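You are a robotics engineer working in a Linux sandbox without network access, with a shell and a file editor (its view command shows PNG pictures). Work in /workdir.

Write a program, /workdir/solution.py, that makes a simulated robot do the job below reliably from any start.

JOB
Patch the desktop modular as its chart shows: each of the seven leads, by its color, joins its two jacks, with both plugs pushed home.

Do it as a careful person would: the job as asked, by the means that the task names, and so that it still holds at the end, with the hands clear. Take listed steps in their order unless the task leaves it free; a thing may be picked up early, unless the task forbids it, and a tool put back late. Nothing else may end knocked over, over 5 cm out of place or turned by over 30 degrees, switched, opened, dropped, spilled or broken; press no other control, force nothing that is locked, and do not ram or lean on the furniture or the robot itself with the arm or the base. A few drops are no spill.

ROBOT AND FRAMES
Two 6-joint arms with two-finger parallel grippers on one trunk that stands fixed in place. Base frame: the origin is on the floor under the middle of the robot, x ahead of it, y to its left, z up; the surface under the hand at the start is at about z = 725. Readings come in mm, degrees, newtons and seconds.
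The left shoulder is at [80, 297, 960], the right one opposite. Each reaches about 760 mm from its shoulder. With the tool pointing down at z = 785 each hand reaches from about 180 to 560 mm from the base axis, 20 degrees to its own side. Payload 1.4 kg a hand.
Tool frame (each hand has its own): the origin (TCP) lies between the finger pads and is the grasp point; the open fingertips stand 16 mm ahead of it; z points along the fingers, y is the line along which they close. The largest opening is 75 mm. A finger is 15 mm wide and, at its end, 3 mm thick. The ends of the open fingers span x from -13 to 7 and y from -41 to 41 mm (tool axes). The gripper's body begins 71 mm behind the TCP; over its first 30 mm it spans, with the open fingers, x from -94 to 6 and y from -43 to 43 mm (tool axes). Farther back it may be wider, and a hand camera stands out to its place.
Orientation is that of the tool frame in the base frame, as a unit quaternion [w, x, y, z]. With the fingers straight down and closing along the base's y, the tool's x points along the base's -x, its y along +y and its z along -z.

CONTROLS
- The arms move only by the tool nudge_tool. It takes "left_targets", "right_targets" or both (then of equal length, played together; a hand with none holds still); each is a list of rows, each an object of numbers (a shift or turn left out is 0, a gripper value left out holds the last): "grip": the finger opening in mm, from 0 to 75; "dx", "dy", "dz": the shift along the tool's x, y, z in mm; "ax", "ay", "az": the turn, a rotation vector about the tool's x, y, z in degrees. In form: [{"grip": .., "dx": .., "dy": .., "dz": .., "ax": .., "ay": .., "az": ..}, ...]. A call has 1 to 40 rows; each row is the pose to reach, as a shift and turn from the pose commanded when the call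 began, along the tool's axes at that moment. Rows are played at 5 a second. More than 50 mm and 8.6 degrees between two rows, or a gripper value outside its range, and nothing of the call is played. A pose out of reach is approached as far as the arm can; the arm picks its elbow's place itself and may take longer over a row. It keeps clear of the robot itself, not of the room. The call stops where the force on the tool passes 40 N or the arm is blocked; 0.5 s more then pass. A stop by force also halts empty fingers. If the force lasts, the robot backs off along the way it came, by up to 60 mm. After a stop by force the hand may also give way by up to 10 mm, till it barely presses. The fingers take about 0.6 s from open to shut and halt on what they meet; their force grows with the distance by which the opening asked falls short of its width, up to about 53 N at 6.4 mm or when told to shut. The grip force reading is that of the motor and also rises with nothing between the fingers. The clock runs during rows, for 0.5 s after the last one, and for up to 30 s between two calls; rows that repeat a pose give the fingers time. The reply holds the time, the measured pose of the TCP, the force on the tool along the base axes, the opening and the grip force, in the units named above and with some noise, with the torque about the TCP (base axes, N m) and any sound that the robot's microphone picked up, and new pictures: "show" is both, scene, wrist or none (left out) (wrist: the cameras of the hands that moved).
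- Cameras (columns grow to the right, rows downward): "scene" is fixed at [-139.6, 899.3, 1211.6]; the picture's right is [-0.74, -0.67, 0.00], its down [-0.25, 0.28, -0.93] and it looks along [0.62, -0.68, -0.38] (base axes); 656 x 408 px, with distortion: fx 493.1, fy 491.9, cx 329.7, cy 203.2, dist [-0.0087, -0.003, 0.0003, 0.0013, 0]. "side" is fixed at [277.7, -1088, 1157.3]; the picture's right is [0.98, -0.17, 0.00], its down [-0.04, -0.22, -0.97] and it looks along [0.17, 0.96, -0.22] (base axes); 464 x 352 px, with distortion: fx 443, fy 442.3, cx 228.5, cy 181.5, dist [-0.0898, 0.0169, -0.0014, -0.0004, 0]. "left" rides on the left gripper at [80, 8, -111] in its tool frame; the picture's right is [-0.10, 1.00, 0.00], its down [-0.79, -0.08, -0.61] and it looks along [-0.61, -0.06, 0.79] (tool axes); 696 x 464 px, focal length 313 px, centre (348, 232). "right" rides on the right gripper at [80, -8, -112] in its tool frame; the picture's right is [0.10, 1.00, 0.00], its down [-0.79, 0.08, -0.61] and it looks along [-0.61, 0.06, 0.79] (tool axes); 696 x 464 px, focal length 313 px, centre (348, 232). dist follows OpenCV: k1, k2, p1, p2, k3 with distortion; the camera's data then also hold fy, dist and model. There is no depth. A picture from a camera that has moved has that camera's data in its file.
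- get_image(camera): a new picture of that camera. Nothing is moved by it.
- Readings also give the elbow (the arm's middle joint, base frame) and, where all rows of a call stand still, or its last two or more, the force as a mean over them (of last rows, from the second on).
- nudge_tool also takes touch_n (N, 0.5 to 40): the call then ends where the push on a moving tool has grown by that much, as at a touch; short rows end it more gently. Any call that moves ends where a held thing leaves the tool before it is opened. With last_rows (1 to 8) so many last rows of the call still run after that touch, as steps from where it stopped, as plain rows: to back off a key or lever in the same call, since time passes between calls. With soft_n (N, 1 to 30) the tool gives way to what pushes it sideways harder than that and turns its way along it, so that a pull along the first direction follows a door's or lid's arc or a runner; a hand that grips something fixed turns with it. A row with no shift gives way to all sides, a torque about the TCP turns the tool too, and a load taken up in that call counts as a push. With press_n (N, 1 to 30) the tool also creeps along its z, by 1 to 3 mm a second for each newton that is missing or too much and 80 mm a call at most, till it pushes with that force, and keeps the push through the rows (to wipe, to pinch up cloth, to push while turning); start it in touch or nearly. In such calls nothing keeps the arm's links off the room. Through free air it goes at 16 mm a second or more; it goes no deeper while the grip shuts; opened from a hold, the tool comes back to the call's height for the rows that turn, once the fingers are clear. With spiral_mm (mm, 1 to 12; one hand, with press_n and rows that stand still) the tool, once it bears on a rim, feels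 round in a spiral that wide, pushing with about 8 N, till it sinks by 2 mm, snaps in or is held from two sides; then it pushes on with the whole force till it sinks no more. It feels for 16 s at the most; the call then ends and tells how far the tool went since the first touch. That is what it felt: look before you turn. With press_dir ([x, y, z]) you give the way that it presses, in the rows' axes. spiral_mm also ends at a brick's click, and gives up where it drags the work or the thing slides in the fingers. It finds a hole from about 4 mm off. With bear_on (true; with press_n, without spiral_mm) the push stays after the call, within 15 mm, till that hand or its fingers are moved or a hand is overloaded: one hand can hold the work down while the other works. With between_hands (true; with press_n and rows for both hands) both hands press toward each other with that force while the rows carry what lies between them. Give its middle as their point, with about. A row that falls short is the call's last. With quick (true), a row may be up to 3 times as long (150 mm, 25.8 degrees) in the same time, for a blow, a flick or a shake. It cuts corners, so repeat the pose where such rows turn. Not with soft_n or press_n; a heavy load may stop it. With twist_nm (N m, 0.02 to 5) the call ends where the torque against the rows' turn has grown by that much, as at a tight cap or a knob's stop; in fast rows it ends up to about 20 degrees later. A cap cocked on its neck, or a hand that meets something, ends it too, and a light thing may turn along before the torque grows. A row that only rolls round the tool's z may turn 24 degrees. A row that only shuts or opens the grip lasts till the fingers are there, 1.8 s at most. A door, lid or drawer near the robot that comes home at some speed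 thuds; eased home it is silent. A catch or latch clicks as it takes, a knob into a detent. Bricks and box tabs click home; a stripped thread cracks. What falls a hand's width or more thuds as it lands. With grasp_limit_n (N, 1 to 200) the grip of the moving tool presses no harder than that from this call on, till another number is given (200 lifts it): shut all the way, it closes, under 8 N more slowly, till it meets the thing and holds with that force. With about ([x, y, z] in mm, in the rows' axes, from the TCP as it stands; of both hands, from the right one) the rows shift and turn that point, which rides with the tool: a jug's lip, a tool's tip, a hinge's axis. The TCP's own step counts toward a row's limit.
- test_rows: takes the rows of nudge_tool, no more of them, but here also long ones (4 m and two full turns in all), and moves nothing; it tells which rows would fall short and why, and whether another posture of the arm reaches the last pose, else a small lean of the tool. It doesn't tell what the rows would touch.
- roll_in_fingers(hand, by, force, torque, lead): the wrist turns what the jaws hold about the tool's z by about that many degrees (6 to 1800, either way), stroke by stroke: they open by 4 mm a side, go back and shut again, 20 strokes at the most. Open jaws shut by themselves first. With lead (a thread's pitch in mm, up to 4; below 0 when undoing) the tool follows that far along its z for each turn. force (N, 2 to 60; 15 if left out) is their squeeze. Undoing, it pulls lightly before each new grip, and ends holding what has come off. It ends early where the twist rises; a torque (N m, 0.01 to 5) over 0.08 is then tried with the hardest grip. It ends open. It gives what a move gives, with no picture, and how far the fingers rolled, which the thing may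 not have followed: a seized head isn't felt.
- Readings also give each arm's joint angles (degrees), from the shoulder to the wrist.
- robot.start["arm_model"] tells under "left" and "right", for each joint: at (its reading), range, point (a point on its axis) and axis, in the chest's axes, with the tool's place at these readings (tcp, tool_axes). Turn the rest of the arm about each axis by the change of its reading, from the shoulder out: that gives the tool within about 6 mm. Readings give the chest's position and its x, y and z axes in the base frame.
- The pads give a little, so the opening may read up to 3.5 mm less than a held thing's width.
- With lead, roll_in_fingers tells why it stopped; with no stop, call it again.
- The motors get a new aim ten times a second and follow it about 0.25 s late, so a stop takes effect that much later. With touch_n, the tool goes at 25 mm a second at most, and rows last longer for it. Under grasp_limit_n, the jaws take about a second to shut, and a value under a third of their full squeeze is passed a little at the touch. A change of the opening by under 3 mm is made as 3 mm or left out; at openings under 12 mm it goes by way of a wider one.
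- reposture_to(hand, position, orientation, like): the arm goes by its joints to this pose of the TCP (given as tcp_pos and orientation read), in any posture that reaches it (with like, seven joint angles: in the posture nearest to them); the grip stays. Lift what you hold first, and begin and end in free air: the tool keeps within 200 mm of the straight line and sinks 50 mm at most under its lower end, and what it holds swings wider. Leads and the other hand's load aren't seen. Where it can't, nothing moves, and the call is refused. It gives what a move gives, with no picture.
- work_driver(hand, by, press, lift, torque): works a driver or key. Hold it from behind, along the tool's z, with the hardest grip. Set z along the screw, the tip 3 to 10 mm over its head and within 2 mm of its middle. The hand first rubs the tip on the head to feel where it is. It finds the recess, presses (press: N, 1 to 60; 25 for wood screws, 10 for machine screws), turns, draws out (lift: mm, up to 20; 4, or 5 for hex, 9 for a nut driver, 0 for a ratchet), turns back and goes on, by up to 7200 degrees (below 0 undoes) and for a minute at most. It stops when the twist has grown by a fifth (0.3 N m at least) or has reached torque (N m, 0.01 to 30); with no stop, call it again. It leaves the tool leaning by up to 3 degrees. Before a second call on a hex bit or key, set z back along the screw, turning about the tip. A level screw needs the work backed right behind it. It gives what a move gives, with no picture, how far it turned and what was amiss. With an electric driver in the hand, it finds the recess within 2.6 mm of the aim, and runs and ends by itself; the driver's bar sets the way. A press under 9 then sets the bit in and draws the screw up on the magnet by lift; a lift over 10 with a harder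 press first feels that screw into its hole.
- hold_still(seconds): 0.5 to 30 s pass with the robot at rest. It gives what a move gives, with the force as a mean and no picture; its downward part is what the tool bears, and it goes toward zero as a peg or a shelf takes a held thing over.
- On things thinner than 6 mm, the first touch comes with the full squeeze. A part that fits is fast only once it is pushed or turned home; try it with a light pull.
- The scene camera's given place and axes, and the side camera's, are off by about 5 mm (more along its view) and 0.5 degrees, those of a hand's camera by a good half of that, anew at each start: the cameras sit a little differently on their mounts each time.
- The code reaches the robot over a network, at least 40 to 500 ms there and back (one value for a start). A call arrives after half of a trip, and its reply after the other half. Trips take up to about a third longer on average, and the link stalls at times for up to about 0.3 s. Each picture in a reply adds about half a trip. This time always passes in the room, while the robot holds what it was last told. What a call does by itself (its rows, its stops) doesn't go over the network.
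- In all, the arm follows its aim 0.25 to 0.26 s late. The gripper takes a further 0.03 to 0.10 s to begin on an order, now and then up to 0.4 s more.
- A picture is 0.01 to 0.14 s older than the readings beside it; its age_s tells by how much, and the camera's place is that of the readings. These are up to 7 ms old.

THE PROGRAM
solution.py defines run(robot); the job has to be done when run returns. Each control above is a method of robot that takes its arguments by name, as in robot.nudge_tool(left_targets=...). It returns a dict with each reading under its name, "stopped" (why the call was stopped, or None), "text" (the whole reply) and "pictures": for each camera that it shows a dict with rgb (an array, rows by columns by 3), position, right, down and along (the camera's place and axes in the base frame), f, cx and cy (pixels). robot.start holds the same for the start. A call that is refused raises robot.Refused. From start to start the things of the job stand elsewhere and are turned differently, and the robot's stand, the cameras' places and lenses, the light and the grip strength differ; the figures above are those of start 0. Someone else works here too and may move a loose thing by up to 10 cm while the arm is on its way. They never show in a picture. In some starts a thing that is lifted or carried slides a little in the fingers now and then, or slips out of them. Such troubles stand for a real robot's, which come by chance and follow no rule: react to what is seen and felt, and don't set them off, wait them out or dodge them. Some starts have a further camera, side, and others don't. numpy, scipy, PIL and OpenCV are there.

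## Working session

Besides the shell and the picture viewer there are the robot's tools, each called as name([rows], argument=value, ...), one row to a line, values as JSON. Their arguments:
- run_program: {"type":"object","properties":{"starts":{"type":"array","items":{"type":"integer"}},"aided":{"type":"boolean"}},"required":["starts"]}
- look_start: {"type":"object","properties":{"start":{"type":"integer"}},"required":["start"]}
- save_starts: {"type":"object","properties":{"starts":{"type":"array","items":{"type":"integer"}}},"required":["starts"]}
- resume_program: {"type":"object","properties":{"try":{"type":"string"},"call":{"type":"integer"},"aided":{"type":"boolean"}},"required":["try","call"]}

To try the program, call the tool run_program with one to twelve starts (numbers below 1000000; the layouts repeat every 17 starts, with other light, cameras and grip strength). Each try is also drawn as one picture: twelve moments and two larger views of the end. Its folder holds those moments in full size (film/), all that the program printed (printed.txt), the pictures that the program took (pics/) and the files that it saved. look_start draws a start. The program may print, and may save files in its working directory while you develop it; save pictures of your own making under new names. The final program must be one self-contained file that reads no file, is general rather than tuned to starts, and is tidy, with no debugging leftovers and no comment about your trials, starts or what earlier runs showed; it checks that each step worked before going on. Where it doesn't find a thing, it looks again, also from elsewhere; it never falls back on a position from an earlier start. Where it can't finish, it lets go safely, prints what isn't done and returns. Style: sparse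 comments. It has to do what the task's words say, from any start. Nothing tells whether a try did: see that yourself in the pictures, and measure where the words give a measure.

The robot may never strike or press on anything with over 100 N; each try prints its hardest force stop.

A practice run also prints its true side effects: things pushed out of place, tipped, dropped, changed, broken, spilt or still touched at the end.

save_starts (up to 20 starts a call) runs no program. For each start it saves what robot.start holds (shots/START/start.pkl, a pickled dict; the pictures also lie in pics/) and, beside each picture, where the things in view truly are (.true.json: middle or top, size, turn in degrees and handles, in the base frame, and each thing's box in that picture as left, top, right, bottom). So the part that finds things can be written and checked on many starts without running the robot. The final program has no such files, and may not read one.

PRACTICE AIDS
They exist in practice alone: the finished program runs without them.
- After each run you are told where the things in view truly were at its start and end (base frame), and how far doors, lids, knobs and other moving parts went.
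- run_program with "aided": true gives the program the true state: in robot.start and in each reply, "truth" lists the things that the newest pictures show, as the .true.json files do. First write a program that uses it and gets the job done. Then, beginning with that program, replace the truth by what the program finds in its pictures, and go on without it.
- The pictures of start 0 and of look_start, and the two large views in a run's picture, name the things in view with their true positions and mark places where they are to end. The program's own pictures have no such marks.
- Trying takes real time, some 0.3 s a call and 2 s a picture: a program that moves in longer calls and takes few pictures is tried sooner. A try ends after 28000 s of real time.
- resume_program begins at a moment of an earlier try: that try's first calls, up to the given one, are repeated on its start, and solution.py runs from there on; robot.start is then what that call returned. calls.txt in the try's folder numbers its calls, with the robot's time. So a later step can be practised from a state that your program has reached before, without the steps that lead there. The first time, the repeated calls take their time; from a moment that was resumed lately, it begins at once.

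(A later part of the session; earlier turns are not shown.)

View /workdir/v/a.png

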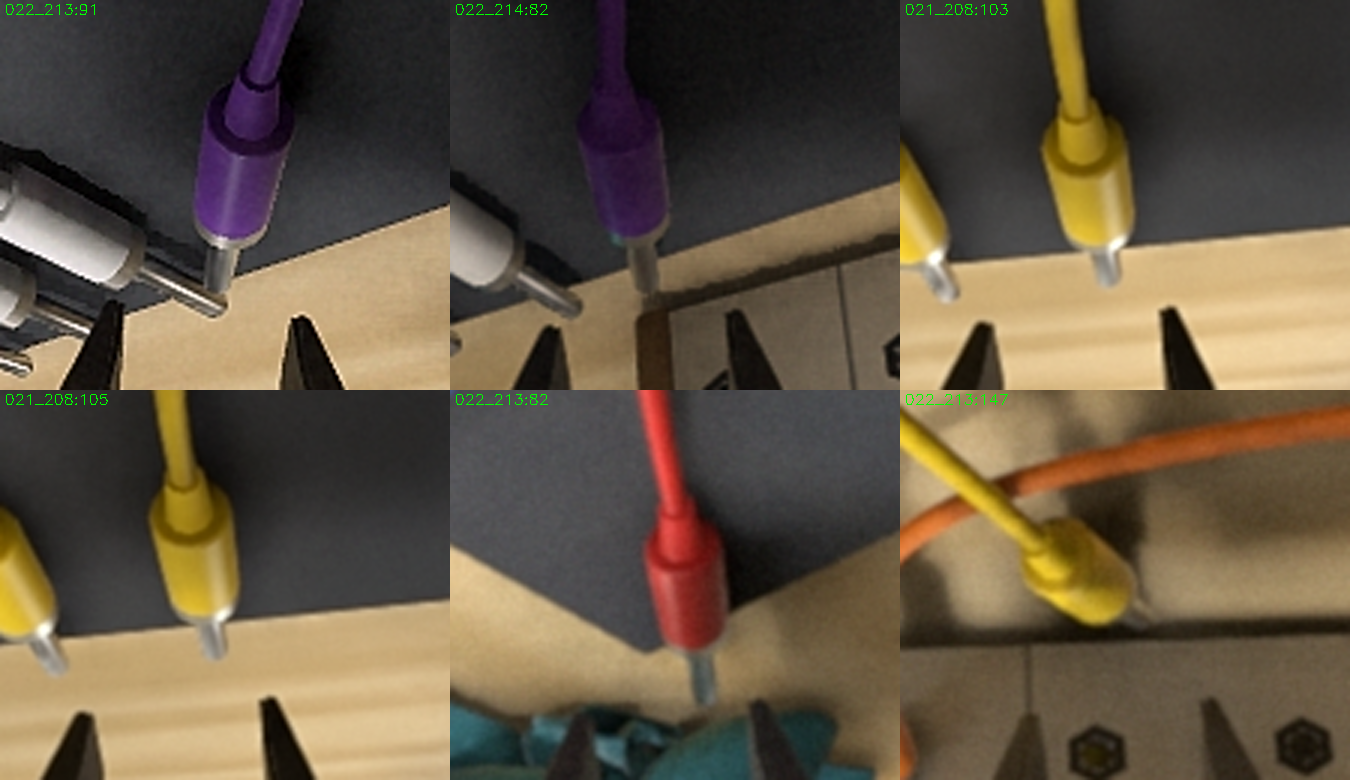

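```bash
cd /workdir; wc -l src/*.py; cat mk.sh; cat src/00_base.py src/05_kin.py
```

```text
  130 src/00_base.py
   45 src/05_kin.py
  125 src/10_panel.py
   46 src/12_colour.py
   46 src/14_chart.py
  231 src/15_plug.py
  225 src/20_arm.py
  167 src/30_job.py
  453 src/40_patch.py
    8 src/50_run.py
 1476 total
#!/bin/bash
# usage: mk.sh [experiment.py]
cd /workdir
python3 - "$@" <<'P'
import sys,glob
parts=[open(f).read().strip('\n') for f in sorted(glob.glob('src/*.py'))]
if len(sys.argv)>1: parts+=[open('dbg.py').read(),open(sys.argv[1]).read()]
s='\n\n\n'.join(parts)+'\n'
if len(sys.argv)==1: s=''.join(l for l in s.splitlines(True) if not l.rstrip().endswith('#D'))
compile(s,'solution.py','exec')
open('solution.py','w').write(s)
P
"""Patch a desktop modular synthesizer as its chart shows.

The hand cameras guide everything: the jack panel is the reference that corrects the arms'
readings, the chart gives the connections, and each plug is found by its colour and outline.
Units are mm, radians and N unless a name says otherwise.
"""
import copy
from collections import Counter, namedtuple
from itertools import product

import cv2
import numpy as np
from scipy import ndimage
from scipy.optimize import least_squares, linear_sum_assignment
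from scipy.spatial.transform import Rotation

X, Y, Z = np.eye(3)
DEG = np.pi / 180
TABLE_Z = 725.0
MAT_Z = 737.0


def unit(v):
    return v / np.linalg.norm(v, axis=-1, keepdims=True)


def turn(rotvec):
    return cv2.Rodrigues(np.asarray(rotvec, float))[0]


def rotvec(matrix):
    return Rotation.from_matrix(matrix).as_rotvec()


def wrap(angle):
    return (angle + np.pi) % (2 * np.pi) - np.pi


def heading(yaw):
    return np.array([np.cos(yaw), np.sin(yaw), 0.0])


class Pose:
    """A rigid transform."""

    def __init__(self, R=np.eye(3), t=(0, 0, 0)):
        self.R, self.t = np.array(R, float), np.array(t, float)

    def __matmul__(self, other):
        return Pose(self.R @ other.R, self(other.t))

    def __call__(self, points):
        return np.asarray(points, float) @ self.R.T + self.t

    def inv(self):
        return Pose(self.R.T, -self.R.T @ self.t)

    def shifted(self, offset):
        return Pose(self.R, self.t + offset)

    def error_to(self, other):
        return np.r_[other.t - self.t, rotvec(other.R @ self.R.T)]

    def moved(self, twist):
        return Pose(turn(twist[3:]) @ self.R, self.t + twist[:3])


class View:
    """A hand camera's picture with the best known pose of that camera."""

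    def __init__(self, picture, gains=1.0):
        self.rgb = np.ascontiguousarray(picture["rgb"] * gains, np.float32)
        self.smooth = cv2.GaussianBlur(self.rgb, (0, 0), 0.7)
        self.gray = self.rgb.mean(axis=2)
        self.f = float(picture["f"])
        self.centre = np.array([picture["cx"], picture["cy"]], float) - 0.5
        axes = np.array([picture[k] for k in ("right", "down", "along")], float).T
        self.read = Pose(Rotation.from_matrix(axes).as_matrix(), picture["position"])
        self.pose = self.read

    def from_pose(self, pose):
        """The same picture, with its camera's pose given in another frame."""
        view = copy.copy(self)
        view.pose = pose
        return view

    def project(self, points, pose=None):
        pose = pose or self.pose
        local = (np.asarray(points) - pose.t) @ pose.R
        return self.f * local[..., :2] / np.maximum(local[..., 2:], 1.0) + self.centre

    def rays(self, pixels, pose=None):
        flat = (np.asarray(pixels, float) - self.centre) / self.f
        return unit(np.concatenate([flat, np.ones_like(flat[..., :1])], -1)) @ (pose or self.pose).R.T

    def on_level(self, pixels, z):
        rays = self.rays(pixels)
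        return self.pose.t + rays * (z - self.pose.t[2]) / np.minimum(rays[..., 2:], -1e-3)

    def sees(self, pixels, margin=2):
        size = np.array(self.gray.shape[::-1])
        return np.all((pixels >= margin) & (pixels <= size - 1 - margin), axis=-1)


def sample(image, pixels, border=cv2.BORDER_REPLICATE):
    grid = np.clip(np.asarray(pixels, np.float32), -1e4, 1e4)
    if grid.ndim == 2:
        return cv2.remap(image, grid[None], None, cv2.INTER_LINEAR, borderMode=border)[0]
    return cv2.remap(image, grid, None, cv2.INTER_LINEAR, borderMode=border)


def fit_camera(view, guess, points, pixels, prior=(30.0, 5 * DEG), scale=0.5):
    """The camera pose near guess that puts the points on their pixels, and each point's miss."""
    weights = np.repeat([0.3 / prior[0], 0.3 / prior[1]], 3)
    pose = guess
    for step in range(12):
        local = (points - pose.t) @ pose.R
        miss = pixels - view.project(points, pose)
        trust = 1 / np.sqrt(1 + (miss ** 2).sum(1) / (scale + 30 * 0.4 ** step) ** 2)
        lens = np.zeros((len(points), 2, 3))
        lens[:, 0, 0] = lens[:, 1, 1] = view.f / local[:, 2]
        lens[:, :, 2] = -view.f * local[:, :2] / local[:, 2:] ** 2
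        shift = -lens @ pose.R.T
        spin = np.cross((points - pose.t)[:, None], shift)
        rows = (np.concatenate([shift, spin], 2) * trust[:, None, None]).reshape(-1, 6)
        wanted = np.r_[(miss * trust[:, None]).ravel(), weights * pose.error_to(guess)]
        pose = pose.moved(np.linalg.lstsq(np.vstack([rows, np.diag(weights)]), wanted, rcond=None)[0])
    return pose, np.linalg.norm(pixels - view.project(points, pose), axis=1)


class Chain:
    """Kinematics of one arm."""

    JOINTS = [0, 1, 3, 4, 5, 6]
    STRAIGHTEST_ELBOW = 20 * DEG

    def __init__(self, model, chest):
        self.zero = np.array(model["at"])[self.JOINTS] * DEG
        self.limits = np.array(model["range"])[self.JOINTS] * DEG
        self.limits[2, 0] = self.STRAIGHTEST_ELBOW
        self.points = chest(np.array(model["point"])[self.JOINTS])
        self.axes = unit(np.array(model["axis"])[self.JOINTS]) @ chest.R.T
        self.tool = chest @ Pose(Rotation.from_matrix(np.array(model["tool_axes"]).T).as_matrix(), model["tcp"])

    def forward(self, q):
        """The tool's pose and its Jacobian."""
        link, points, axes = Pose(), [], []
        for point, axis, angle in zip(self.points, self.axes, q - self.zero):
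            points.append(link(point))
            axes.append(link.R @ axis)
            R = turn(axis * angle)
            link = link @ Pose(R, point - R @ point)
        tool = link @ self.tool
        return tool, np.hstack([np.cross(axes, tool.t - points), axes]).T

    def inverse(self, goal, q):
        """Joint angles nearest to the goal, and the miss that remains."""
        weight = np.repeat([1.0, 200.0], 3)
        for _ in range(40):
            tool, jacobian = self.forward(q)
            miss, jacobian = tool.error_to(goal) * weight, jacobian * weight[:, None]
            if np.linalg.norm(miss) < 0.005:
                break
            for _ in range(3):
                step = np.linalg.solve(jacobian.T @ jacobian + 25 * np.eye(6), jacobian.T @ miss)
                barred = (q <= self.limits[:, 0]) & (step < 0) | (q >= self.limits[:, 1]) & (step > 0)
                if not barred.any():
                    break
                jacobian = jacobian * ~barred
            if np.abs(step).max() < 1e-6:
                break
            q = np.clip(q + step * min(1, 0.3 / np.abs(step).max()), *self.limits.T)
        return q, np.linalg.norm(miss)
```

```bash
cd /workdir; cat src/15_plug.py src/20_arm.py
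```

```text
# A plug's parts along its axis from the collar's face: from, to, radius at either end.
PIN = (0.0, 29.7, 2.9, 2.9)
COLLAR = (-3.0, 0.0, 7.2, 7.2)
BARREL = (-28.0, -3.0, 7.0, 7.0)
CONE = (-40.0, -28.0, 2.8, 4.1)
MIDDLE = np.mean(BARREL[:2])
CONTOURS = ("barrel", "cone", "pin", "front", "rear", "tip")
# Arcs that show on a plug seen from behind: place, radius, angles from the eye's side, and whether its colour ends there.
ARCS = [(CONE[0], 3.0, np.linspace(-80, 80, 7), False), (CONE[1], CONE[3], np.linspace(-80, 80, 9), False),
        (BARREL[0], 6.8, np.linspace(-70, 70, 13), False), (BARREL[1], BARREL[3], np.linspace(-55, 55, 11), True),
        (BARREL[0], BARREL[2], np.r_[-150:-100:5j, 100:150:5j], True)]


class Plug:
    """A plug's axis: the middle of its collar's face and the way its pin points."""

    def __init__(self, point, way):
        self.point, self.way = np.array(point, float), unit(np.array(way, float))

    def at(self, distance):
        return self.point + np.multiply.outer(distance, self.way)

    def carried(self, pose):
        return Plug(pose(self.point), pose.R @ self.way)

    def reversed(self):
        return Plug(self.at(2 * MIDDLE), -self.way)

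    def distance(self, other):
        return np.linalg.norm(self.at(MIDDLE) - other.at(MIDDLE))

    @property
    def yaw(self):
        return np.arctan2(self.way[1], self.way[0])

    def covers(self, eye, rays, *parts):
        """Which rays from the eye meet one of these parts."""
        start, pace = (eye - self.point) @ self.way, rays @ self.way + 1e-9
        off, drift = eye - self.at(start), rays - np.outer(pace, self.way)
        nearest = -(drift @ off) / (drift ** 2).sum(1)
        hit = np.zeros(len(rays), bool)
        for low, high, *radii in parts:
            along = np.clip(start + nearest * pace, low, high)
            gap = np.linalg.norm(off + drift * ((along - start) / pace)[:, None], axis=1)
            hit |= gap < np.interp(along, [low, high], radii)
        return hit

    def outline(self, eye):
        """Points of the contours seen from the eye, their tangents, points inside them, and their groups."""
        toward = eye - self.at((eye - self.point) @ self.way)
        front, side = unit(toward), unit(np.cross(self.way, toward))
        rows = []
        for group, (low, high, *radii), count in (("barrel", BARREL, 12), ("cone", CONE, 5), ("pin", PIN, 8)):
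            along = np.linspace(low + 1.5, high - 1.5, count)
            radius = np.interp(along, [low, high], radii)
            slope = (radii[1] - radii[0]) / (high - low)
            angle = np.arccos(np.clip((radius + slope * ((eye - self.at(along)) @ self.way)) / np.linalg.norm(toward), -1, 1))
            rows += [(group, s, r, sign * a, slope, s) for sign in (1, -1) for s, r, a in zip(along, radius, angle)]
        rows += [("front", BARREL[1], BARREL[3], a, None, BARREL[1] - 3) for a in np.linspace(-1.1, 1.1, 9)]
        rows += [("rear", BARREL[0], BARREL[2], a, None, BARREL[0] + 3) for a in np.linspace(0, 2 * np.pi, 24, False)]
        rows += [("tip", PIN[1], PIN[3] - 0.5, a, None, PIN[1] - 3) for a in np.linspace(0, 2 * np.pi, 12, False)]
        groups, along, radius, angle, slope, inner = map(np.array, zip(*rows))
        out = np.outer(np.cos(angle), front) + np.outer(np.sin(angle), side)
        slope = slope.astype(float)[:, None]
        tangents = np.where(np.isnan(slope), np.cross(self.way, out), self.way + slope * out)
        inside = self.at(inner) + out * (radius * (groups == "front"))[:, None]
        return self.at(along) + out * radius[:, None], tangents, inside, groups


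def plug_edges(view, plug, colour, reach):
    """Where the plug's contours are found in the picture: pixels, normals, groups and how clear each is."""
    eye = view.pose.t
    points, tangents, inside, groups = plug.outline(eye)
    pixels = view.project(points)
    normals = unit(view.project(points + 0.1 * tangents) - pixels + 1e-9)[:, ::-1] * [1, -1]
    normals *= np.sign(((pixels - view.project(inside)) * normals).sum(1))[:, None]
    metal = (groups == "pin") | (groups == "tip")
    outside = view.rays(pixels + 2 * normals)
    hidden = plug.covers(eye, outside, BARREL, CONE) | metal & plug.covers(eye, outside, COLLAR, PIN)
    shown = view.sees(pixels, 3) & (~hidden | (groups == "front"))

    steps = np.arange(-reach - 2.5, reach + 2.6, 0.5)
    profile = sample(view.smooth, pixels[:, None] + steps[:, None] * normals[:, None])
    change = np.linalg.norm(profile[:, 7:-3] - profile[:, 3:-7], axis=2)
    inner, outer = profile[:, :-10], profile[:, 10:]
    gate = likeness(inner, colour, 70) - 0.8 * likeness(outer, colour, 0.95 * inner.max(axis=2) + 1)
    gate = np.where(metal[:, None], 1.0, gate.clip(0))
    steps = steps[5:-5]
    peak = np.pad((change[:, 1:-1] >= change[:, :-2]) & (change[:, 1:-1] > change[:, 2:]), ((0, 0), (1, 1)))
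    score = peak * np.sqrt(change) * gate * np.exp(-0.5 * (steps / reach) ** 2)
    best = score.argmax(1).clip(1, len(steps) - 2)
    a, b, c = (change[np.arange(len(best)), best + k] for k in (-1, 0, 1))
    shift = steps[best] + 0.5 * np.clip((a - c) / (2 * (a - 2 * b + c) - 1e-6), -1, 1)
    clear = ramp(score.max(1), 2, 5) * np.where(metal, 0.6, 1.0) * shown
    return pixels + shift[:, None] * normals, normals, np.where(shown, groups, ""), clear


def fit_plug(view, guess, colour, prior):
    """The plug that best explains the view, and the share of each contour that was found.

    prior(plug) gives residuals in standard deviations."""
    across = np.linalg.svd(guess.way[None])[2][1:]

    def make(x):
        way = unit(guess.way + x[3:] @ across / 30)
        return Plug(guess.at(MIDDLE) + x[:3] - MIDDLE * way, way)

    def misses(x):
        return ((view.project(make(x).outline(view.pose.t)[0]) - pixels) * normals).sum(1)

    x = np.zeros(5)
    for reach in (7, 4, 2.5, 2):
        pixels, normals, groups, clear = plug_edges(view, make(x), colour, reach)
        miss, pull = misses(x), prior(make(x))
        slopes = np.array([misses(x + step) - miss for step in np.eye(5) * 0.01]).T / 0.01
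        pulls = np.array([prior(make(x + step)) - pull for step in np.eye(5) * 0.01]).T / 0.01
        change = np.zeros(5)
        for scale in (1.0, 0.5, 0.3, 0.25):
            trust = clear / np.sqrt(1 + ((miss + slopes @ change) / (scale * reach)) ** 2) / 0.8
            change = np.linalg.lstsq(np.vstack([slopes * trust[:, None], pulls]), -np.r_[miss * trust, pull], rcond=None)[0]
        x = x + change
    found = (clear > 0.3) & (np.abs(misses(x)) < 1.2)
    return make(x), {name: found[groups == name].sum() / max((groups == name).sum(), 3) for name in CONTOURS}


def relative_slopes(image, floor):
    """Each channel's gradient to the right and downward, in parts of the steepest one nearby."""
    slopes = np.stack([np.atleast_3d(cv2.Sobel(image, cv2.CV_32F, dx, 1 - dx, scale=1 / 8)) for dx in (1, 0)])
    return slopes / (cv2.dilate(np.sqrt((slopes ** 2).sum((0, 3))), np.ones((5, 5), np.uint8)) + floor)[..., None]


def fit_held(view, colour, grasped, trust):
    """The plug between the fingers, which may have slid or turned since it was grasped. All is in the tool's frame."""
    shading, tinting = relative_slopes(np.log(view.smooth + 15), 0.04), relative_slopes(tint_of(view.smooth, colour), 1.5)
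    pitches, slides, lifts = grid = np.meshgrid(np.arange(-24, 18.1, 0.75), np.arange(-6, 6.1, 2), np.arange(-7, 5.1, 0.25), indexing="ij")
    up = np.cross(grasped.way, Y)

    def placed(pitch, slide, lift):
        way = turn(Y * pitch * DEG) @ grasped.way
        return Plug(grasped.at(MIDDLE + slide) + lift * up - MIDDLE * way, way)

    shifts = np.outer(slides[0], grasped.way) + np.outer(lifts[0], up)
    score = -trust * np.log1p(((pitches / 2.5) ** 2 + (slides / 1.5) ** 2 + ((lifts + 1) / 1.5) ** 2) / 4)
    for layer, pitch in zip(score, pitches[:, 0, 0]):
        plug = placed(pitch, 0, 0)
        side = unit(np.cross(plug.way, view.pose.t - plug.point))
        for along, radius, angles, coloured in ARCS:
            out = np.outer(np.cos(angles * DEG), np.cross(side, plug.way)) + np.outer(np.sin(angles * DEG), side)
            points = plug.at(along) + radius * out
            normals = unit(view.project(points + 0.1 * out) - view.project(points))
            pixels = view.project(points + shifts[:, None])
            slope = sum(np.atleast_3d(sample(field, pixels)) * normal[:, None]
                        for field, normal in zip(tinting if coloured else shading, normals.T))
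            layer += ((slope.clip(None, 0) if coloured else slope) ** 2).sum((1, 2)).reshape(layer.shape)
    weights = np.exp(score - score.max())
    log('  fit', np.round([np.average(values, weights=weights) for values in grid], 1), round(score.max(), 1))  #D
    return placed(*(np.average(values, weights=weights) for values in grid))


def lying(guess, table):
    """Prior for a plug that lies on the table or on something there."""
    def prior(plug):
        shift = plug.point - guess.point
        sunk = table + np.array([BARREL[2], BARREL[3], PIN[3]]) - plug.at(np.array([BARREL[0], 0, PIN[1]]))[:, 2]
        return np.r_[shift / [25, 25, 8], plug.way[2] / (4 * DEG), wrap(plug.yaw - guess.yaw) / (25 * DEG), sunk.clip(0)]
    return prior


def cord_ahead(view, plug, colour):
    """How far the lead's colour goes on from the barrel in the plug's own way, 0 to 1."""
    side, reach = unit(np.cross(plug.way, view.pose.t - plug.point)), np.arange(30, 64, 3.0)
    light = 0.75 * np.median(sample(view.smooth, view.project(plug.at(np.arange(-25, -5)))).max(axis=1))
    points = plug.at(reach + MIDDLE)[:, None] + np.multiply.outer(np.outer(0.3 * reach - 5, np.linspace(-1, 1, 21)), side)
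    like = likeness(sample(view.smooth, view.project(points), cv2.BORDER_CONSTANT), colour, light)
    return like.max(axis=1).mean()


def distinct(plugs, apart=13):
    kept = []
    for plug in plugs:
        if all(plug.distance(other) > apart for other in kept):
            kept.append(plug)
    return kept


def spot_plugs(view, colour, level):
    """Rough places of the plugs of that colour that lie at about that level."""
    ground = cv2.morphologyEx(view.smooth.max(axis=2), cv2.MORPH_OPEN, np.ones((45, 45), np.uint8))
    like = likeness(view.smooth, colour, np.clip(2.1 * ground, 70, 170))
    mask = cv2.morphologyEx((like > 0.5).astype(np.uint8), cv2.MORPH_CLOSE, np.ones((3, 3), np.uint8))
    depth = cv2.GaussianBlur(cv2.distanceTransform(mask, cv2.DIST_L2, 5), (0, 0), 1.0)
    pixels = np.argwhere((depth > 2.5) & (depth >= cv2.dilate(depth, np.ones((9, 9)))))[:, ::-1]
    middles = view.on_level(pixels, level)
    distance = (middles - view.pose.t) @ view.pose.R[:, 2]
    radius = depth[pixels[:, 1], pixels[:, 0]] * distance / view.f
    # Along and across from the barrel's middle, and how much the colour is expected there.
    along, across, weight = np.array([(s, y, 1.0) for s in (-10, -3, 3, 10) for y in (-5, 0, 5)]
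                                     + [(s, 0, 1.0) for s in (-18, -22, -26, -31)]
                                     + [(s, 0, -1.0 if COLOURS[colour] else -0.2) for s in (25, 30, 35, 40)]
                                     + [(s, y, -1.0) for s in (-30, -23, 24, 30) for y in (-6, 6)]
                                     + [(s, y, -0.5) for s in (-10, 0, 10) for y in (-10.5, 10.5)]).T
    ways = np.array([heading(yaw) for yaw in np.arange(0, 360, 6) * DEG])[:, None]
    spots = []
    for middle in middles[(radius > 3.8) & (radius < 12) & (distance < 480)]:
        sides = unit(np.cross(ways, view.pose.t - middle))
        centres = middle + ways * np.arange(-12, 13, 3.0)[:, None]
        places = centres[:, :, None] + (ways * along[:, None] + sides * across[:, None])[:, None]
        score = sample(like, view.project(places).reshape(-1, len(weight), 2), cv2.BORDER_CONSTANT) @ weight
        best = np.unravel_index(score.argmax(), centres.shape[:2])
        if score.max() > 8:
            way = ways[best[0], 0]
            spots.append((score.max(), Plug(centres[best] - MIDDLE * way, way)))
    return distinct(plug for _, plug in sorted(spots, key=lambda spot: -spot[0]))


def convincing(found):
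    return found["barrel"] > 0.6 and sum(found.values()) - found["barrel"] > 2.4


def has_colour(view, plug, colour):
    """Whether the shaded parts of the plug, which glare has not changed, are nearest to that colour."""
    if COLOURS[colour] is None:
        return True
    side = unit(np.cross(plug.way, view.pose.t - plug.point))
    points = plug.at(np.arange(-32, -6, 1.5))[:, None] + np.outer(np.linspace(-6, 6, 13), side)
    colours = sample(view.smooth, view.project(points.reshape(-1, 3)))
    colours = colours[likeness(colours, colour, 0) > 0.5]
    if len(colours) < 20:
        return False
    doubts = hue_doubts(hsv(np.median(colours[np.argsort(colours[:, 1])[:len(colours) // 3]], axis=0))[0])
    return min(doubts, key=doubts.get) == colour
class Trouble(Exception):
    """A step that did not work."""


def tool_axes(yaw, tilt, roll=0.0):
    """Fingers down, leaning by tilt toward the heading yaw."""
    return turn(Z * yaw) @ turn(X * roll) @ turn(-Y * tilt) @ np.diag([-1.0, 1, -1])


class Arm:
    """One arm. Its poses are true ones: the readings corrected by the offsets found from the panel."""

    PLAY = np.array([0.35, 1.4, 1.1, 1.0, 0.8, 0.7]) * DEG
    MARGIN = np.array([5, 5, 4, 3, 5, 3]) * DEG
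    STIFFNESS = np.array([80, 80, 80, 14, 14, 14]) * 1000.0
    MOST_LAG = 17 * DEG
    # The hand's camera has to stay ahead of the robot's stand or above it: x and z.
    STAND = np.array([192.0, 885.0])

    def __init__(self, robot, side):
        start = robot.start
        self.robot, self.side = robot, side
        self.chain = Chain(start["arm_model"][side], Pose(np.array(start["chest axes"]).T, start["chest position"]))
        self.offset, self.gains, self.snaps = np.zeros(6), np.ones(3), 0
        self.note(start)
        self.mount = self.rated_mount = self.reading.inv() @ View(start["pictures"][side]).read
        self.aim, self.usual = None, self.q

    def note(self, reply):
        w, x, y, z = reply[self.side + "_orientation"]
        self.reading = Pose(Rotation.from_quat([x, y, z, w]).as_matrix(), reply[self.side + "_tcp_pos"])
        self.q = self.chain.inverse(self.reading, np.array(reply[self.side + "_joint angles"])[Chain.JOINTS] * DEG)[0]
        self.force = np.array(reply[self.side + "_contact_force"])
        self.width = reply[self.side + "_gripper_width"]
        self.stopped = reply.get("stopped")
        self.fell_short = "out of reach" in reply.get("text", "")
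        self.snaps += any("heard" in line and "snap" in line for line in reply.get("text", "").splitlines())
        self.reply = reply  #D

    @property
    def pose(self):
        return self.chain.forward(self.q + self.offset)[0]

    def joints_for(self, goal, near=None):
        q, miss = self.chain.inverse(goal, (self.q if near is None else near) + self.offset)
        return q - self.offset, miss

    def slack(self, goal):
        """How far the joints stay from their limits at the goal, below zero if it is out of reach."""
        q, miss = self.joints_for(goal, self.usual)
        room = np.minimum(q - self.chain.limits[:, 0], self.chain.limits[:, 1] - q) - self.MARGIN
        free = (self.chain.forward(q)[0](self.rated_mount.t)[::2] - self.STAND).max()
        return min(room.min(), free * DEG) if miss < 0.5 else -1.0

    def look(self):
        reply = self.robot.get_image(camera=self.side)
        view = View(reply["pictures"][self.side], self.gains)
        view.arm = self
        view.q = self.q = self.chain.inverse(view.read @ self.rated_mount.inv(), self.q)[0]
        view.pose = self.pose @ self.mount
        return view

    def anchor(self):
        """Make the commanded pose known, if it is not, without going anywhere."""
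        if self.aim is None:
            q, goal = self.q, self.chain.forward(self.q)[0]
            x, y, z, w = Rotation.from_matrix(goal.R).as_quat()
            try:
                self.note(self.robot.reposture_to(hand=self.side, position=goal.t.tolist(), orientation=[w, x, y, z]))
            except self.robot.Refused as refusal:
                log('   !! anchor refused', refusal)  #D
                pass
            self.aim = q

    def between(self, first, last):
        """Joint angles that lead to the last ones in steps that a row can take."""
        step = self.chain.forward(first)[0].error_to(self.chain.forward(last)[0])
        if np.linalg.norm(step[:3]) < 47 and np.linalg.norm(step[3:]) < 8.2 * DEG:
            return [last]
        return self.between(first, (first + last) / 2) + self.between((first + last) / 2, last)

    def play(self, aims, grip=None):
        """Command these joint angles row by row; tells whether the arm followed to the end."""
        self.anchor()
        aims = [self.aim, *np.clip(aims, self.chain.limits[:, 0] + DEG, self.chain.limits[:, 1] - DEG)]
        rows = [row for first, last in zip(aims, aims[1:]) for row in self.between(first, last)]
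        for first in range(0, len(rows), 40):
            self.anchor()
            origin, batch = self.chain.forward(self.aim)[0].inv(), rows[first:first + 40]
            steps = [origin @ self.chain.forward(aim)[0] for aim in batch]
            targets = [dict(zip(("dx", "dy", "dz", "ax", "ay", "az"), np.r_[step.t, rotvec(step.R) / DEG].tolist())) for step in steps]
            if grip is not None:
                targets[0]["grip"] = float(grip)
            self.note(self.robot.nudge_tool(**{self.side + "_targets": targets}))
            self.aim = batch[-1]
            if self.stopped or self.fell_short:
                self.aim = self.q if "now the measured one" in str(self.stopped) else None
                if self.stopped or np.abs(self.q - batch[-1]).max() > 5 * DEG:
                    return False
        return True

    def route(self, goals, step):
        """Joint angles along straight lines through the goals, as far as the arm can follow them."""
        path, pose = [self.q], self.pose
        for goal in goals:
            twist = pose.error_to(goal)
            count = int(max(np.linalg.norm(twist[:3]) / step, np.linalg.norm(twist[3:]) / (5 * DEG))) + 1
            for part in np.arange(1, count + 1) / count:
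                q, miss = self.joints_for(pose.moved(twist * part), path[-1])
                path.append(q)
            if miss > 5: log('   short', self.side, miss, goal.t, q / DEG)  #D
            pose = goal

    def lead(self, path):
        """Aims that run ahead of a joint path by what friction holds back."""
        return path[1:] + self.PLAY * np.clip(np.diff(path, axis=0) / (0.1 * DEG), -1, 1)

    def move(self, *goals, step=25.0, rest=1, grip=None):
        aims = self.lead(self.route(goals, step))
        if not self.play(list(aims) + [aims[-1]] * rest, grip):
            raise Trouble(f"the {self.side} arm was stopped: {self.stopped or 'out of reach'}")

    def travel(self, goal, height=870.0, **options):
        """Go to the goal by way of that height."""
        stops = [pose.shifted(Z * (height - pose.t[2])) for pose in (self.pose, goal) if pose.t[2] < height - 5]
        self.move(*stops, goal, step=35, **options)

        self.anchor()
        self.play([self.aim] * 3, opening)

    def creep(self, goal):
        """One small step to the goal, with each joint led by the lag that it has shown."""
        self.anchor()
        wanted = self.joints_for(goal)[0]
        error, lag = wanted - self.q, self.aim - self.q
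        way = np.sign(error)
        engaged = way * lag > 0.5 * self.PLAY
        ahead = way * np.where(engaged, np.minimum(way * lag, 1.7 * self.PLAY), 0.8 * self.PLAY)
        moves = np.abs(error) > np.where(engaged, 0.03, 0.15) * DEG
        return self.play([np.where(moves, wanted + ahead, self.q + np.clip(lag, -0.7 * self.PLAY, 0.7 * self.PLAY))] * 2)

    def push(self, goals, way, point, force):
        """Go on that way from each goal in turn, and press at the point with this force."""
        aims = []
        for goal in goals:
            q = self.joints_for(goal)[0]
            onward = self.joints_for(goal.shifted(3 * way), q)[0] - q
            wrench = np.r_[force, np.cross(point - goal.t, force)]
            spring = self.chain.forward(q + self.offset)[1].T @ wrench / self.STIFFNESS
            spring *= min(1, self.MOST_LAG / (np.abs(spring).max() + 1e-9))
            aims += [q + self.PLAY * np.clip(onward / (0.1 * DEG), -1, 1) + spring] * 2
        return self.play(aims)

    def relax(self):
        if self.aim is not None:
            self.play(np.linspace(self.aim, self.q, 4)[1:])

    def settle(self, goal, point=np.zeros(3), tolerance=1.0, tries=6):
        """Creep until the point, given in the tool's frame, is where the goal puts it."""
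        for attempt in range(tries + 1):
            turned = np.linalg.norm(self.pose.error_to(goal)[3:])
            if np.linalg.norm(self.pose(point) - goal(point)) < tolerance and turned < 1.5 * DEG:
                return True
            if attempt == tries or not self.creep(goal):
                return False


FINGERTIPS = np.array([[5, 39.5, 16], [5, -39.5, 16]])


def find_fingertips(views):
    """Pixels of the open fingers' tips, which stay dark while the ground behind them changes, or None."""
    gray, steps, tips = np.max([view.gray for view in views], axis=0), np.arange(-22, 22.1, 0.25), []
    for centre in views[0].project(FINGERTIPS, views[0].arm.mount):
        patch = sample(gray, centre + np.stack(np.meshgrid(steps, steps), -1))
        dark, light = np.percentile(patch, (4, 60))
        labels, _ = ndimage.label(patch < (dark + light) / 2)
        rows, columns = np.nonzero(labels == np.bincount(labels[-1], minlength=2)[1:].argmax() + 1)
        if light < dark + 25 or not len(rows) or not 0 < rows.min() < 150:
            return None
        tips.append(centre + steps[0] + 0.25 * np.array([columns[rows < rows.min() + 12].mean(), rows.min()]))
    return np.array(tips)


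class Survey:
    """The panel's place and the arms' joint offsets, fitted to all views of the panel."""

    def __init__(self, arms):
        self.arms, self.sights, self.tips = arms, [], []
        self.x = np.r_[520.0, 170.0, PANEL_Z, 0.0, np.zeros(12 * len(arms))]
        self.spread = np.r_[1e3, 1e3, 2.0, 1.0, np.tile(np.r_[
            np.array([1.2, 1.2, 1.2, 2.5, 2.5, 2.5]) * DEG, [2.5] * 3, [0.3 * DEG] * 3], len(arms))]
        self.prior = self.x.copy()

    @staticmethod
    def frame(x):
        return Pose(turn(Z * x[3]), x[:3])

    @property
    def panel(self):
        return self.frame(self.x)

    def own(self, x, arm):
        first = 4 + 12 * self.arms.index(arm)
        return x[first:first + 6], arm.rated_mount.moved(x[first + 6:first + 12])

    def misses(self, x):
        rows = []
        for arm, q, camera in self.sights:
            offset, mount = self.own(x, arm)
            tool, jacobian = arm.chain.forward(q + offset)
            rows.append(np.linalg.solve(jacobian, tool.error_to(self.frame(x) @ camera @ mount.inv())) / (0.25 * DEG))
        rows += [(view.project(FINGERTIPS, self.own(x, view.arm)[1]) - pixels).ravel() / 0.6 for view, pixels in self.tips]
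        return np.concatenate(rows + [(x - self.prior) / self.spread])

    def add(self, view, camera):
        self.sights.append((view.arm, view.q, camera))
        self.refit()

    def refit(self):
        self.x = least_squares(self.misses, self.x, x_scale=self.spread.clip(None, 10), max_nfev=12, ftol=1e-4).x
        for arm in self.arms:
            arm.offset, arm.mount = self.own(self.x, arm)
```

```bash
cd /workdir; cat src/30_job.py
```

```text
class Bench:
    """The two arms, and what their cameras tell about the panel, the chart and the loose plugs."""

    def __init__(self, robot):
        self.robot = robot
        self.left, self.right = self.arms = [Arm(robot, "left"), Arm(robot, "right")]
        self.survey = Survey(self.arms)
        self.print, self.active = None, self.right
        self.loose = {colour: [] for colour in COLOURS}
        self.chart, self.seated, self.snapped, self.home = {}, {}, set(), set()
        self.setbacks, self.grasps, self.picked_at, self.carrying = Counter(), 0, None, False

    @property
    def panel(self):
        return self.survey.panel

    @property
    def table(self):
        return self.panel.t[2] - FACE_HALF[1] + 1

    def park(self, arm):
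        side = 1 if arm is self.left else -1
        arm.travel(Pose(tool_axes(0, 15 * DEG), [290, side * 440, 960]), 920)

    def use(self, arm):
        if self.active is not arm:
            self.park(self.active)
            self.active = arm
        return arm

    def facing(self, back, across, height, yaw=0.0, tilt=40.0, roll=0.0):
        """A tool pose before the panel, with angles in degrees."""
        return self.panel @ Pose(tool_axes(yaw * DEG, tilt * DEG, roll * DEG), [-back, across, height - self.panel.t[2]])

    def find_panel(self):
        arm = self.use(self.left)
        for across in (170, 60, 280, 120, 230):
            arm.move(Pose(tool_axes(0, 40 * DEG), [330, across, 930]), step=35, rest=4, grip=0)
            view = arm.look()
            camera, seen = find_jack_grid(view)
            if seen.sum() >= 15:
                break
        else:
            raise Trouble("the synthesizer's panel was not found")
        self.survey.add(view, camera)
        for back, height in ((175, 895), (195, 905), (160, 880), (215, 920)):
            arm.move(self.facing(back, 0, height), rest=4)
            view = arm.look()
            camera, seen = find_jack_grid(view)
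            if seen.all():
                break
        else:
            raise Trouble("not all jacks could be seen")
        self.print = PanelPrint(view, camera)
        arm.gains = white_balance(view, camera)
        self.survey.add(view, camera)

    def sight_panel(self, view, search=12.0):
        """The camera's pose in the panel's frame, or None."""
        found = self.print.locate(view, self.panel.inv() @ view.pose, search)
        return found and found[0]

    def calibrate(self, arm, stations):
        views = []
        for station in stations:
            goal = self.facing(*station)
            if arm.slack(goal) < 0:
                continue
            self.use(arm).move(goal, step=35, rest=4, grip=75)
            view = arm.look()
            views.append(view)
            known = sum(sight[0] is arm for sight in self.survey.sights)
            guess = self.panel.inv() @ view.pose if known else find_jack_grid(view)[0]
            if guess is None:
                continue
            found = [self.print.locate(view, guess.shifted(Y * PITCH * shift)) for shift in (0, 1, -1)]
            if any(found):
                camera = max(filter(None, found), key=lambda match: match[1])[0]
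                self.survey.add(view, camera)
                if not known:
                    arm.gains = white_balance(view, camera)
        if sum(sight[0] is arm for sight in self.survey.sights) < 3:
            raise Trouble(f"the {arm.side} hand's camera did not make out the panel")
        tips = find_fingertips(views)
        if tips is not None:
            self.survey.tips.append((views[0], tips))
            self.survey.refit()
        log('calibrated', arm.side, len(self.survey.sights), tips is not None, self.survey.x[:3], self.survey.x[3] / DEG, arm.offset / DEG, arm.mount.t - arm.rated_mount.t)  #D

    def find_chart(self):
        arm, readings = self.use(self.left), []
        for back, across, height, yaw in ((30, 30, 1010, 0), (10, 0, 1025, 0), (30, 120, 1020, 0), (30, -60, 1020, 0),
                                          (60, 60, 1020, 20), (60, 60, 1020, -20), (100, 0, 1040, 0)):
            goal = self.facing(back, across, height, yaw, 65)
            if arm.slack(goal) > 0:
                arm.travel(goal, 990, rest=3, grip=0)
                reading = read_chart(arm.look())
                if reading and reading in readings:
                    arm.move(self.facing(140, across, 990, 0, 20), step=35)
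                    return {jack: colour for colour, jacks in reading.items() for jack in jacks}
                readings.append(reading)
        raise Trouble("the chart could not be read")

    def prepare(self):
        """Find the panel, calibrate both arms on it and read the chart."""
        self.find_panel()
        self.calibrate(self.left, [(170, 170, 900, -25, 35), (100, 190, 860, 0, 25, 15), (90, 60, 850, 10, 45),
                                   (90, -120, 850, 0, 30, -15), (170, -150, 900, 20, 35)])
        chart = self.find_chart()
        self.look_for(COLOURS, [self.panel([-115, across, 0]) for across in (350, 170)])
        self.calibrate(self.right, [(200, -200, 910, 20, 40), (190, -330, 900, 40, 35), (130, -230, 860, 0, 30, 15),
                                    (110, -170, 860, 20, 45), (160, -120, 890, 0, 25, -15), (220, -60, 920, 10, 40)])
        self.look_for(COLOURS, [self.panel([-115, -310, 0])])
        return chart

    def look_down(self, place, shift=0.0):
        """A view of the table round that place, or None if no arm reaches over it."""
        x, y, _ = self.panel.inv()(place)
        arms = sorted(self.arms, key=lambda arm: abs(place[1] - arm.chain.points[0, 1]) - 200 * (arm is self.active))
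        for back, tilt in ((25, 5), (60, 15), (110, 25)):
            goal = self.facing(max(back - x, 70), y + shift, 885, 0, tilt)
            for arm in arms:
                if arm.slack(goal) > 0:
                    self.use(arm).travel(goal, rest=3, grip=GRIP_OPEN)
                    return arm.look()
        return None

    def is_loose(self, view, colour, plug):
        """Whether a plug seen there lies outside the case and is none of the seated ones."""
        x, y, _ = self.panel.inv()(plug.at(PIN[1]))
        seated = [self.panel(JACKS[jack] - X * out) for jack in self.seated if self.seated[jack] == colour for out in (15, 28)]
        return ((x < 8 or abs(y) > FACE_HALF[0] and x < 150) and plug.at(MIDDLE)[2] < self.table + 50
                and all(np.linalg.norm(view.project(plug.at(MIDDLE)) - view.project(place)) > 10 for place in seated))

    def plugs_in(self, view, colour, guesses=()):
        """The loose plugs of that colour in the view."""
        fits = []
        for spot in [*spot_plugs(view, colour, self.table + 15), *guesses]:
            for guess in (spot, spot.reversed()):
                plug, found = fit_plug(view, guess, colour, lying(guess, self.table))
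                cord = cord_ahead(view, plug.reversed(), colour) - cord_ahead(view, plug, colour)
                if found["barrel"] > 0.5: log('   cand', view.n, colour, self.panel.inv()(plug.point), round(plug.yaw / DEG), Q(found), round(cord, 2), has_colour(view, plug, colour))  #D
                if convincing(found) and cord > -0.15 and self.is_loose(view, colour, plug) and has_colour(view, plug, colour):
                    fits.append((sum(found.values()) + 3 * cord + 0.3 * plug.way[0], plug))
        return distinct(plug for _, plug in sorted(fits, key=lambda fit: -fit[0]))

    def look_for(self, colours, places, shift=0.0):
        """Look at these places, and note the loose plugs of these colours."""
        for place in places:
            view = self.look_down(place, shift)
            for colour in colours if view else ():
                self.loose[colour] = distinct(self.plugs_in(view, colour) + self.loose[colour], 22)

    def find_plugs(self, colour):
        """Look afresh for the loose plugs of that colour: where they were, then all over the table."""
        wanted = 2 - list(self.seated.values()).count(colour)
        known, self.loose[colour] = [plug.at(MIDDLE) for plug in self.loose[colour]], []
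        middle = np.mean(known, axis=0) if known else (self.picked_at or self.panel).t
        table = [self.panel([-back, across, 0]) for back in (110, 240) for across in np.arange(-450, 451, 150)]
        table.sort(key=lambda place: np.linalg.norm(place - middle))
        for place, shift in [(place, shift) for shift in (0, 45) for place in known] + [(place, 0) for place in table]:
            self.look_for([colour], [place], shift)
            if len(self.loose[colour]) >= wanted:
                break
        if not self.loose[colour]:
            raise Trouble(f"no loose {colour} plug was found")
        return self.loose[colour]
```

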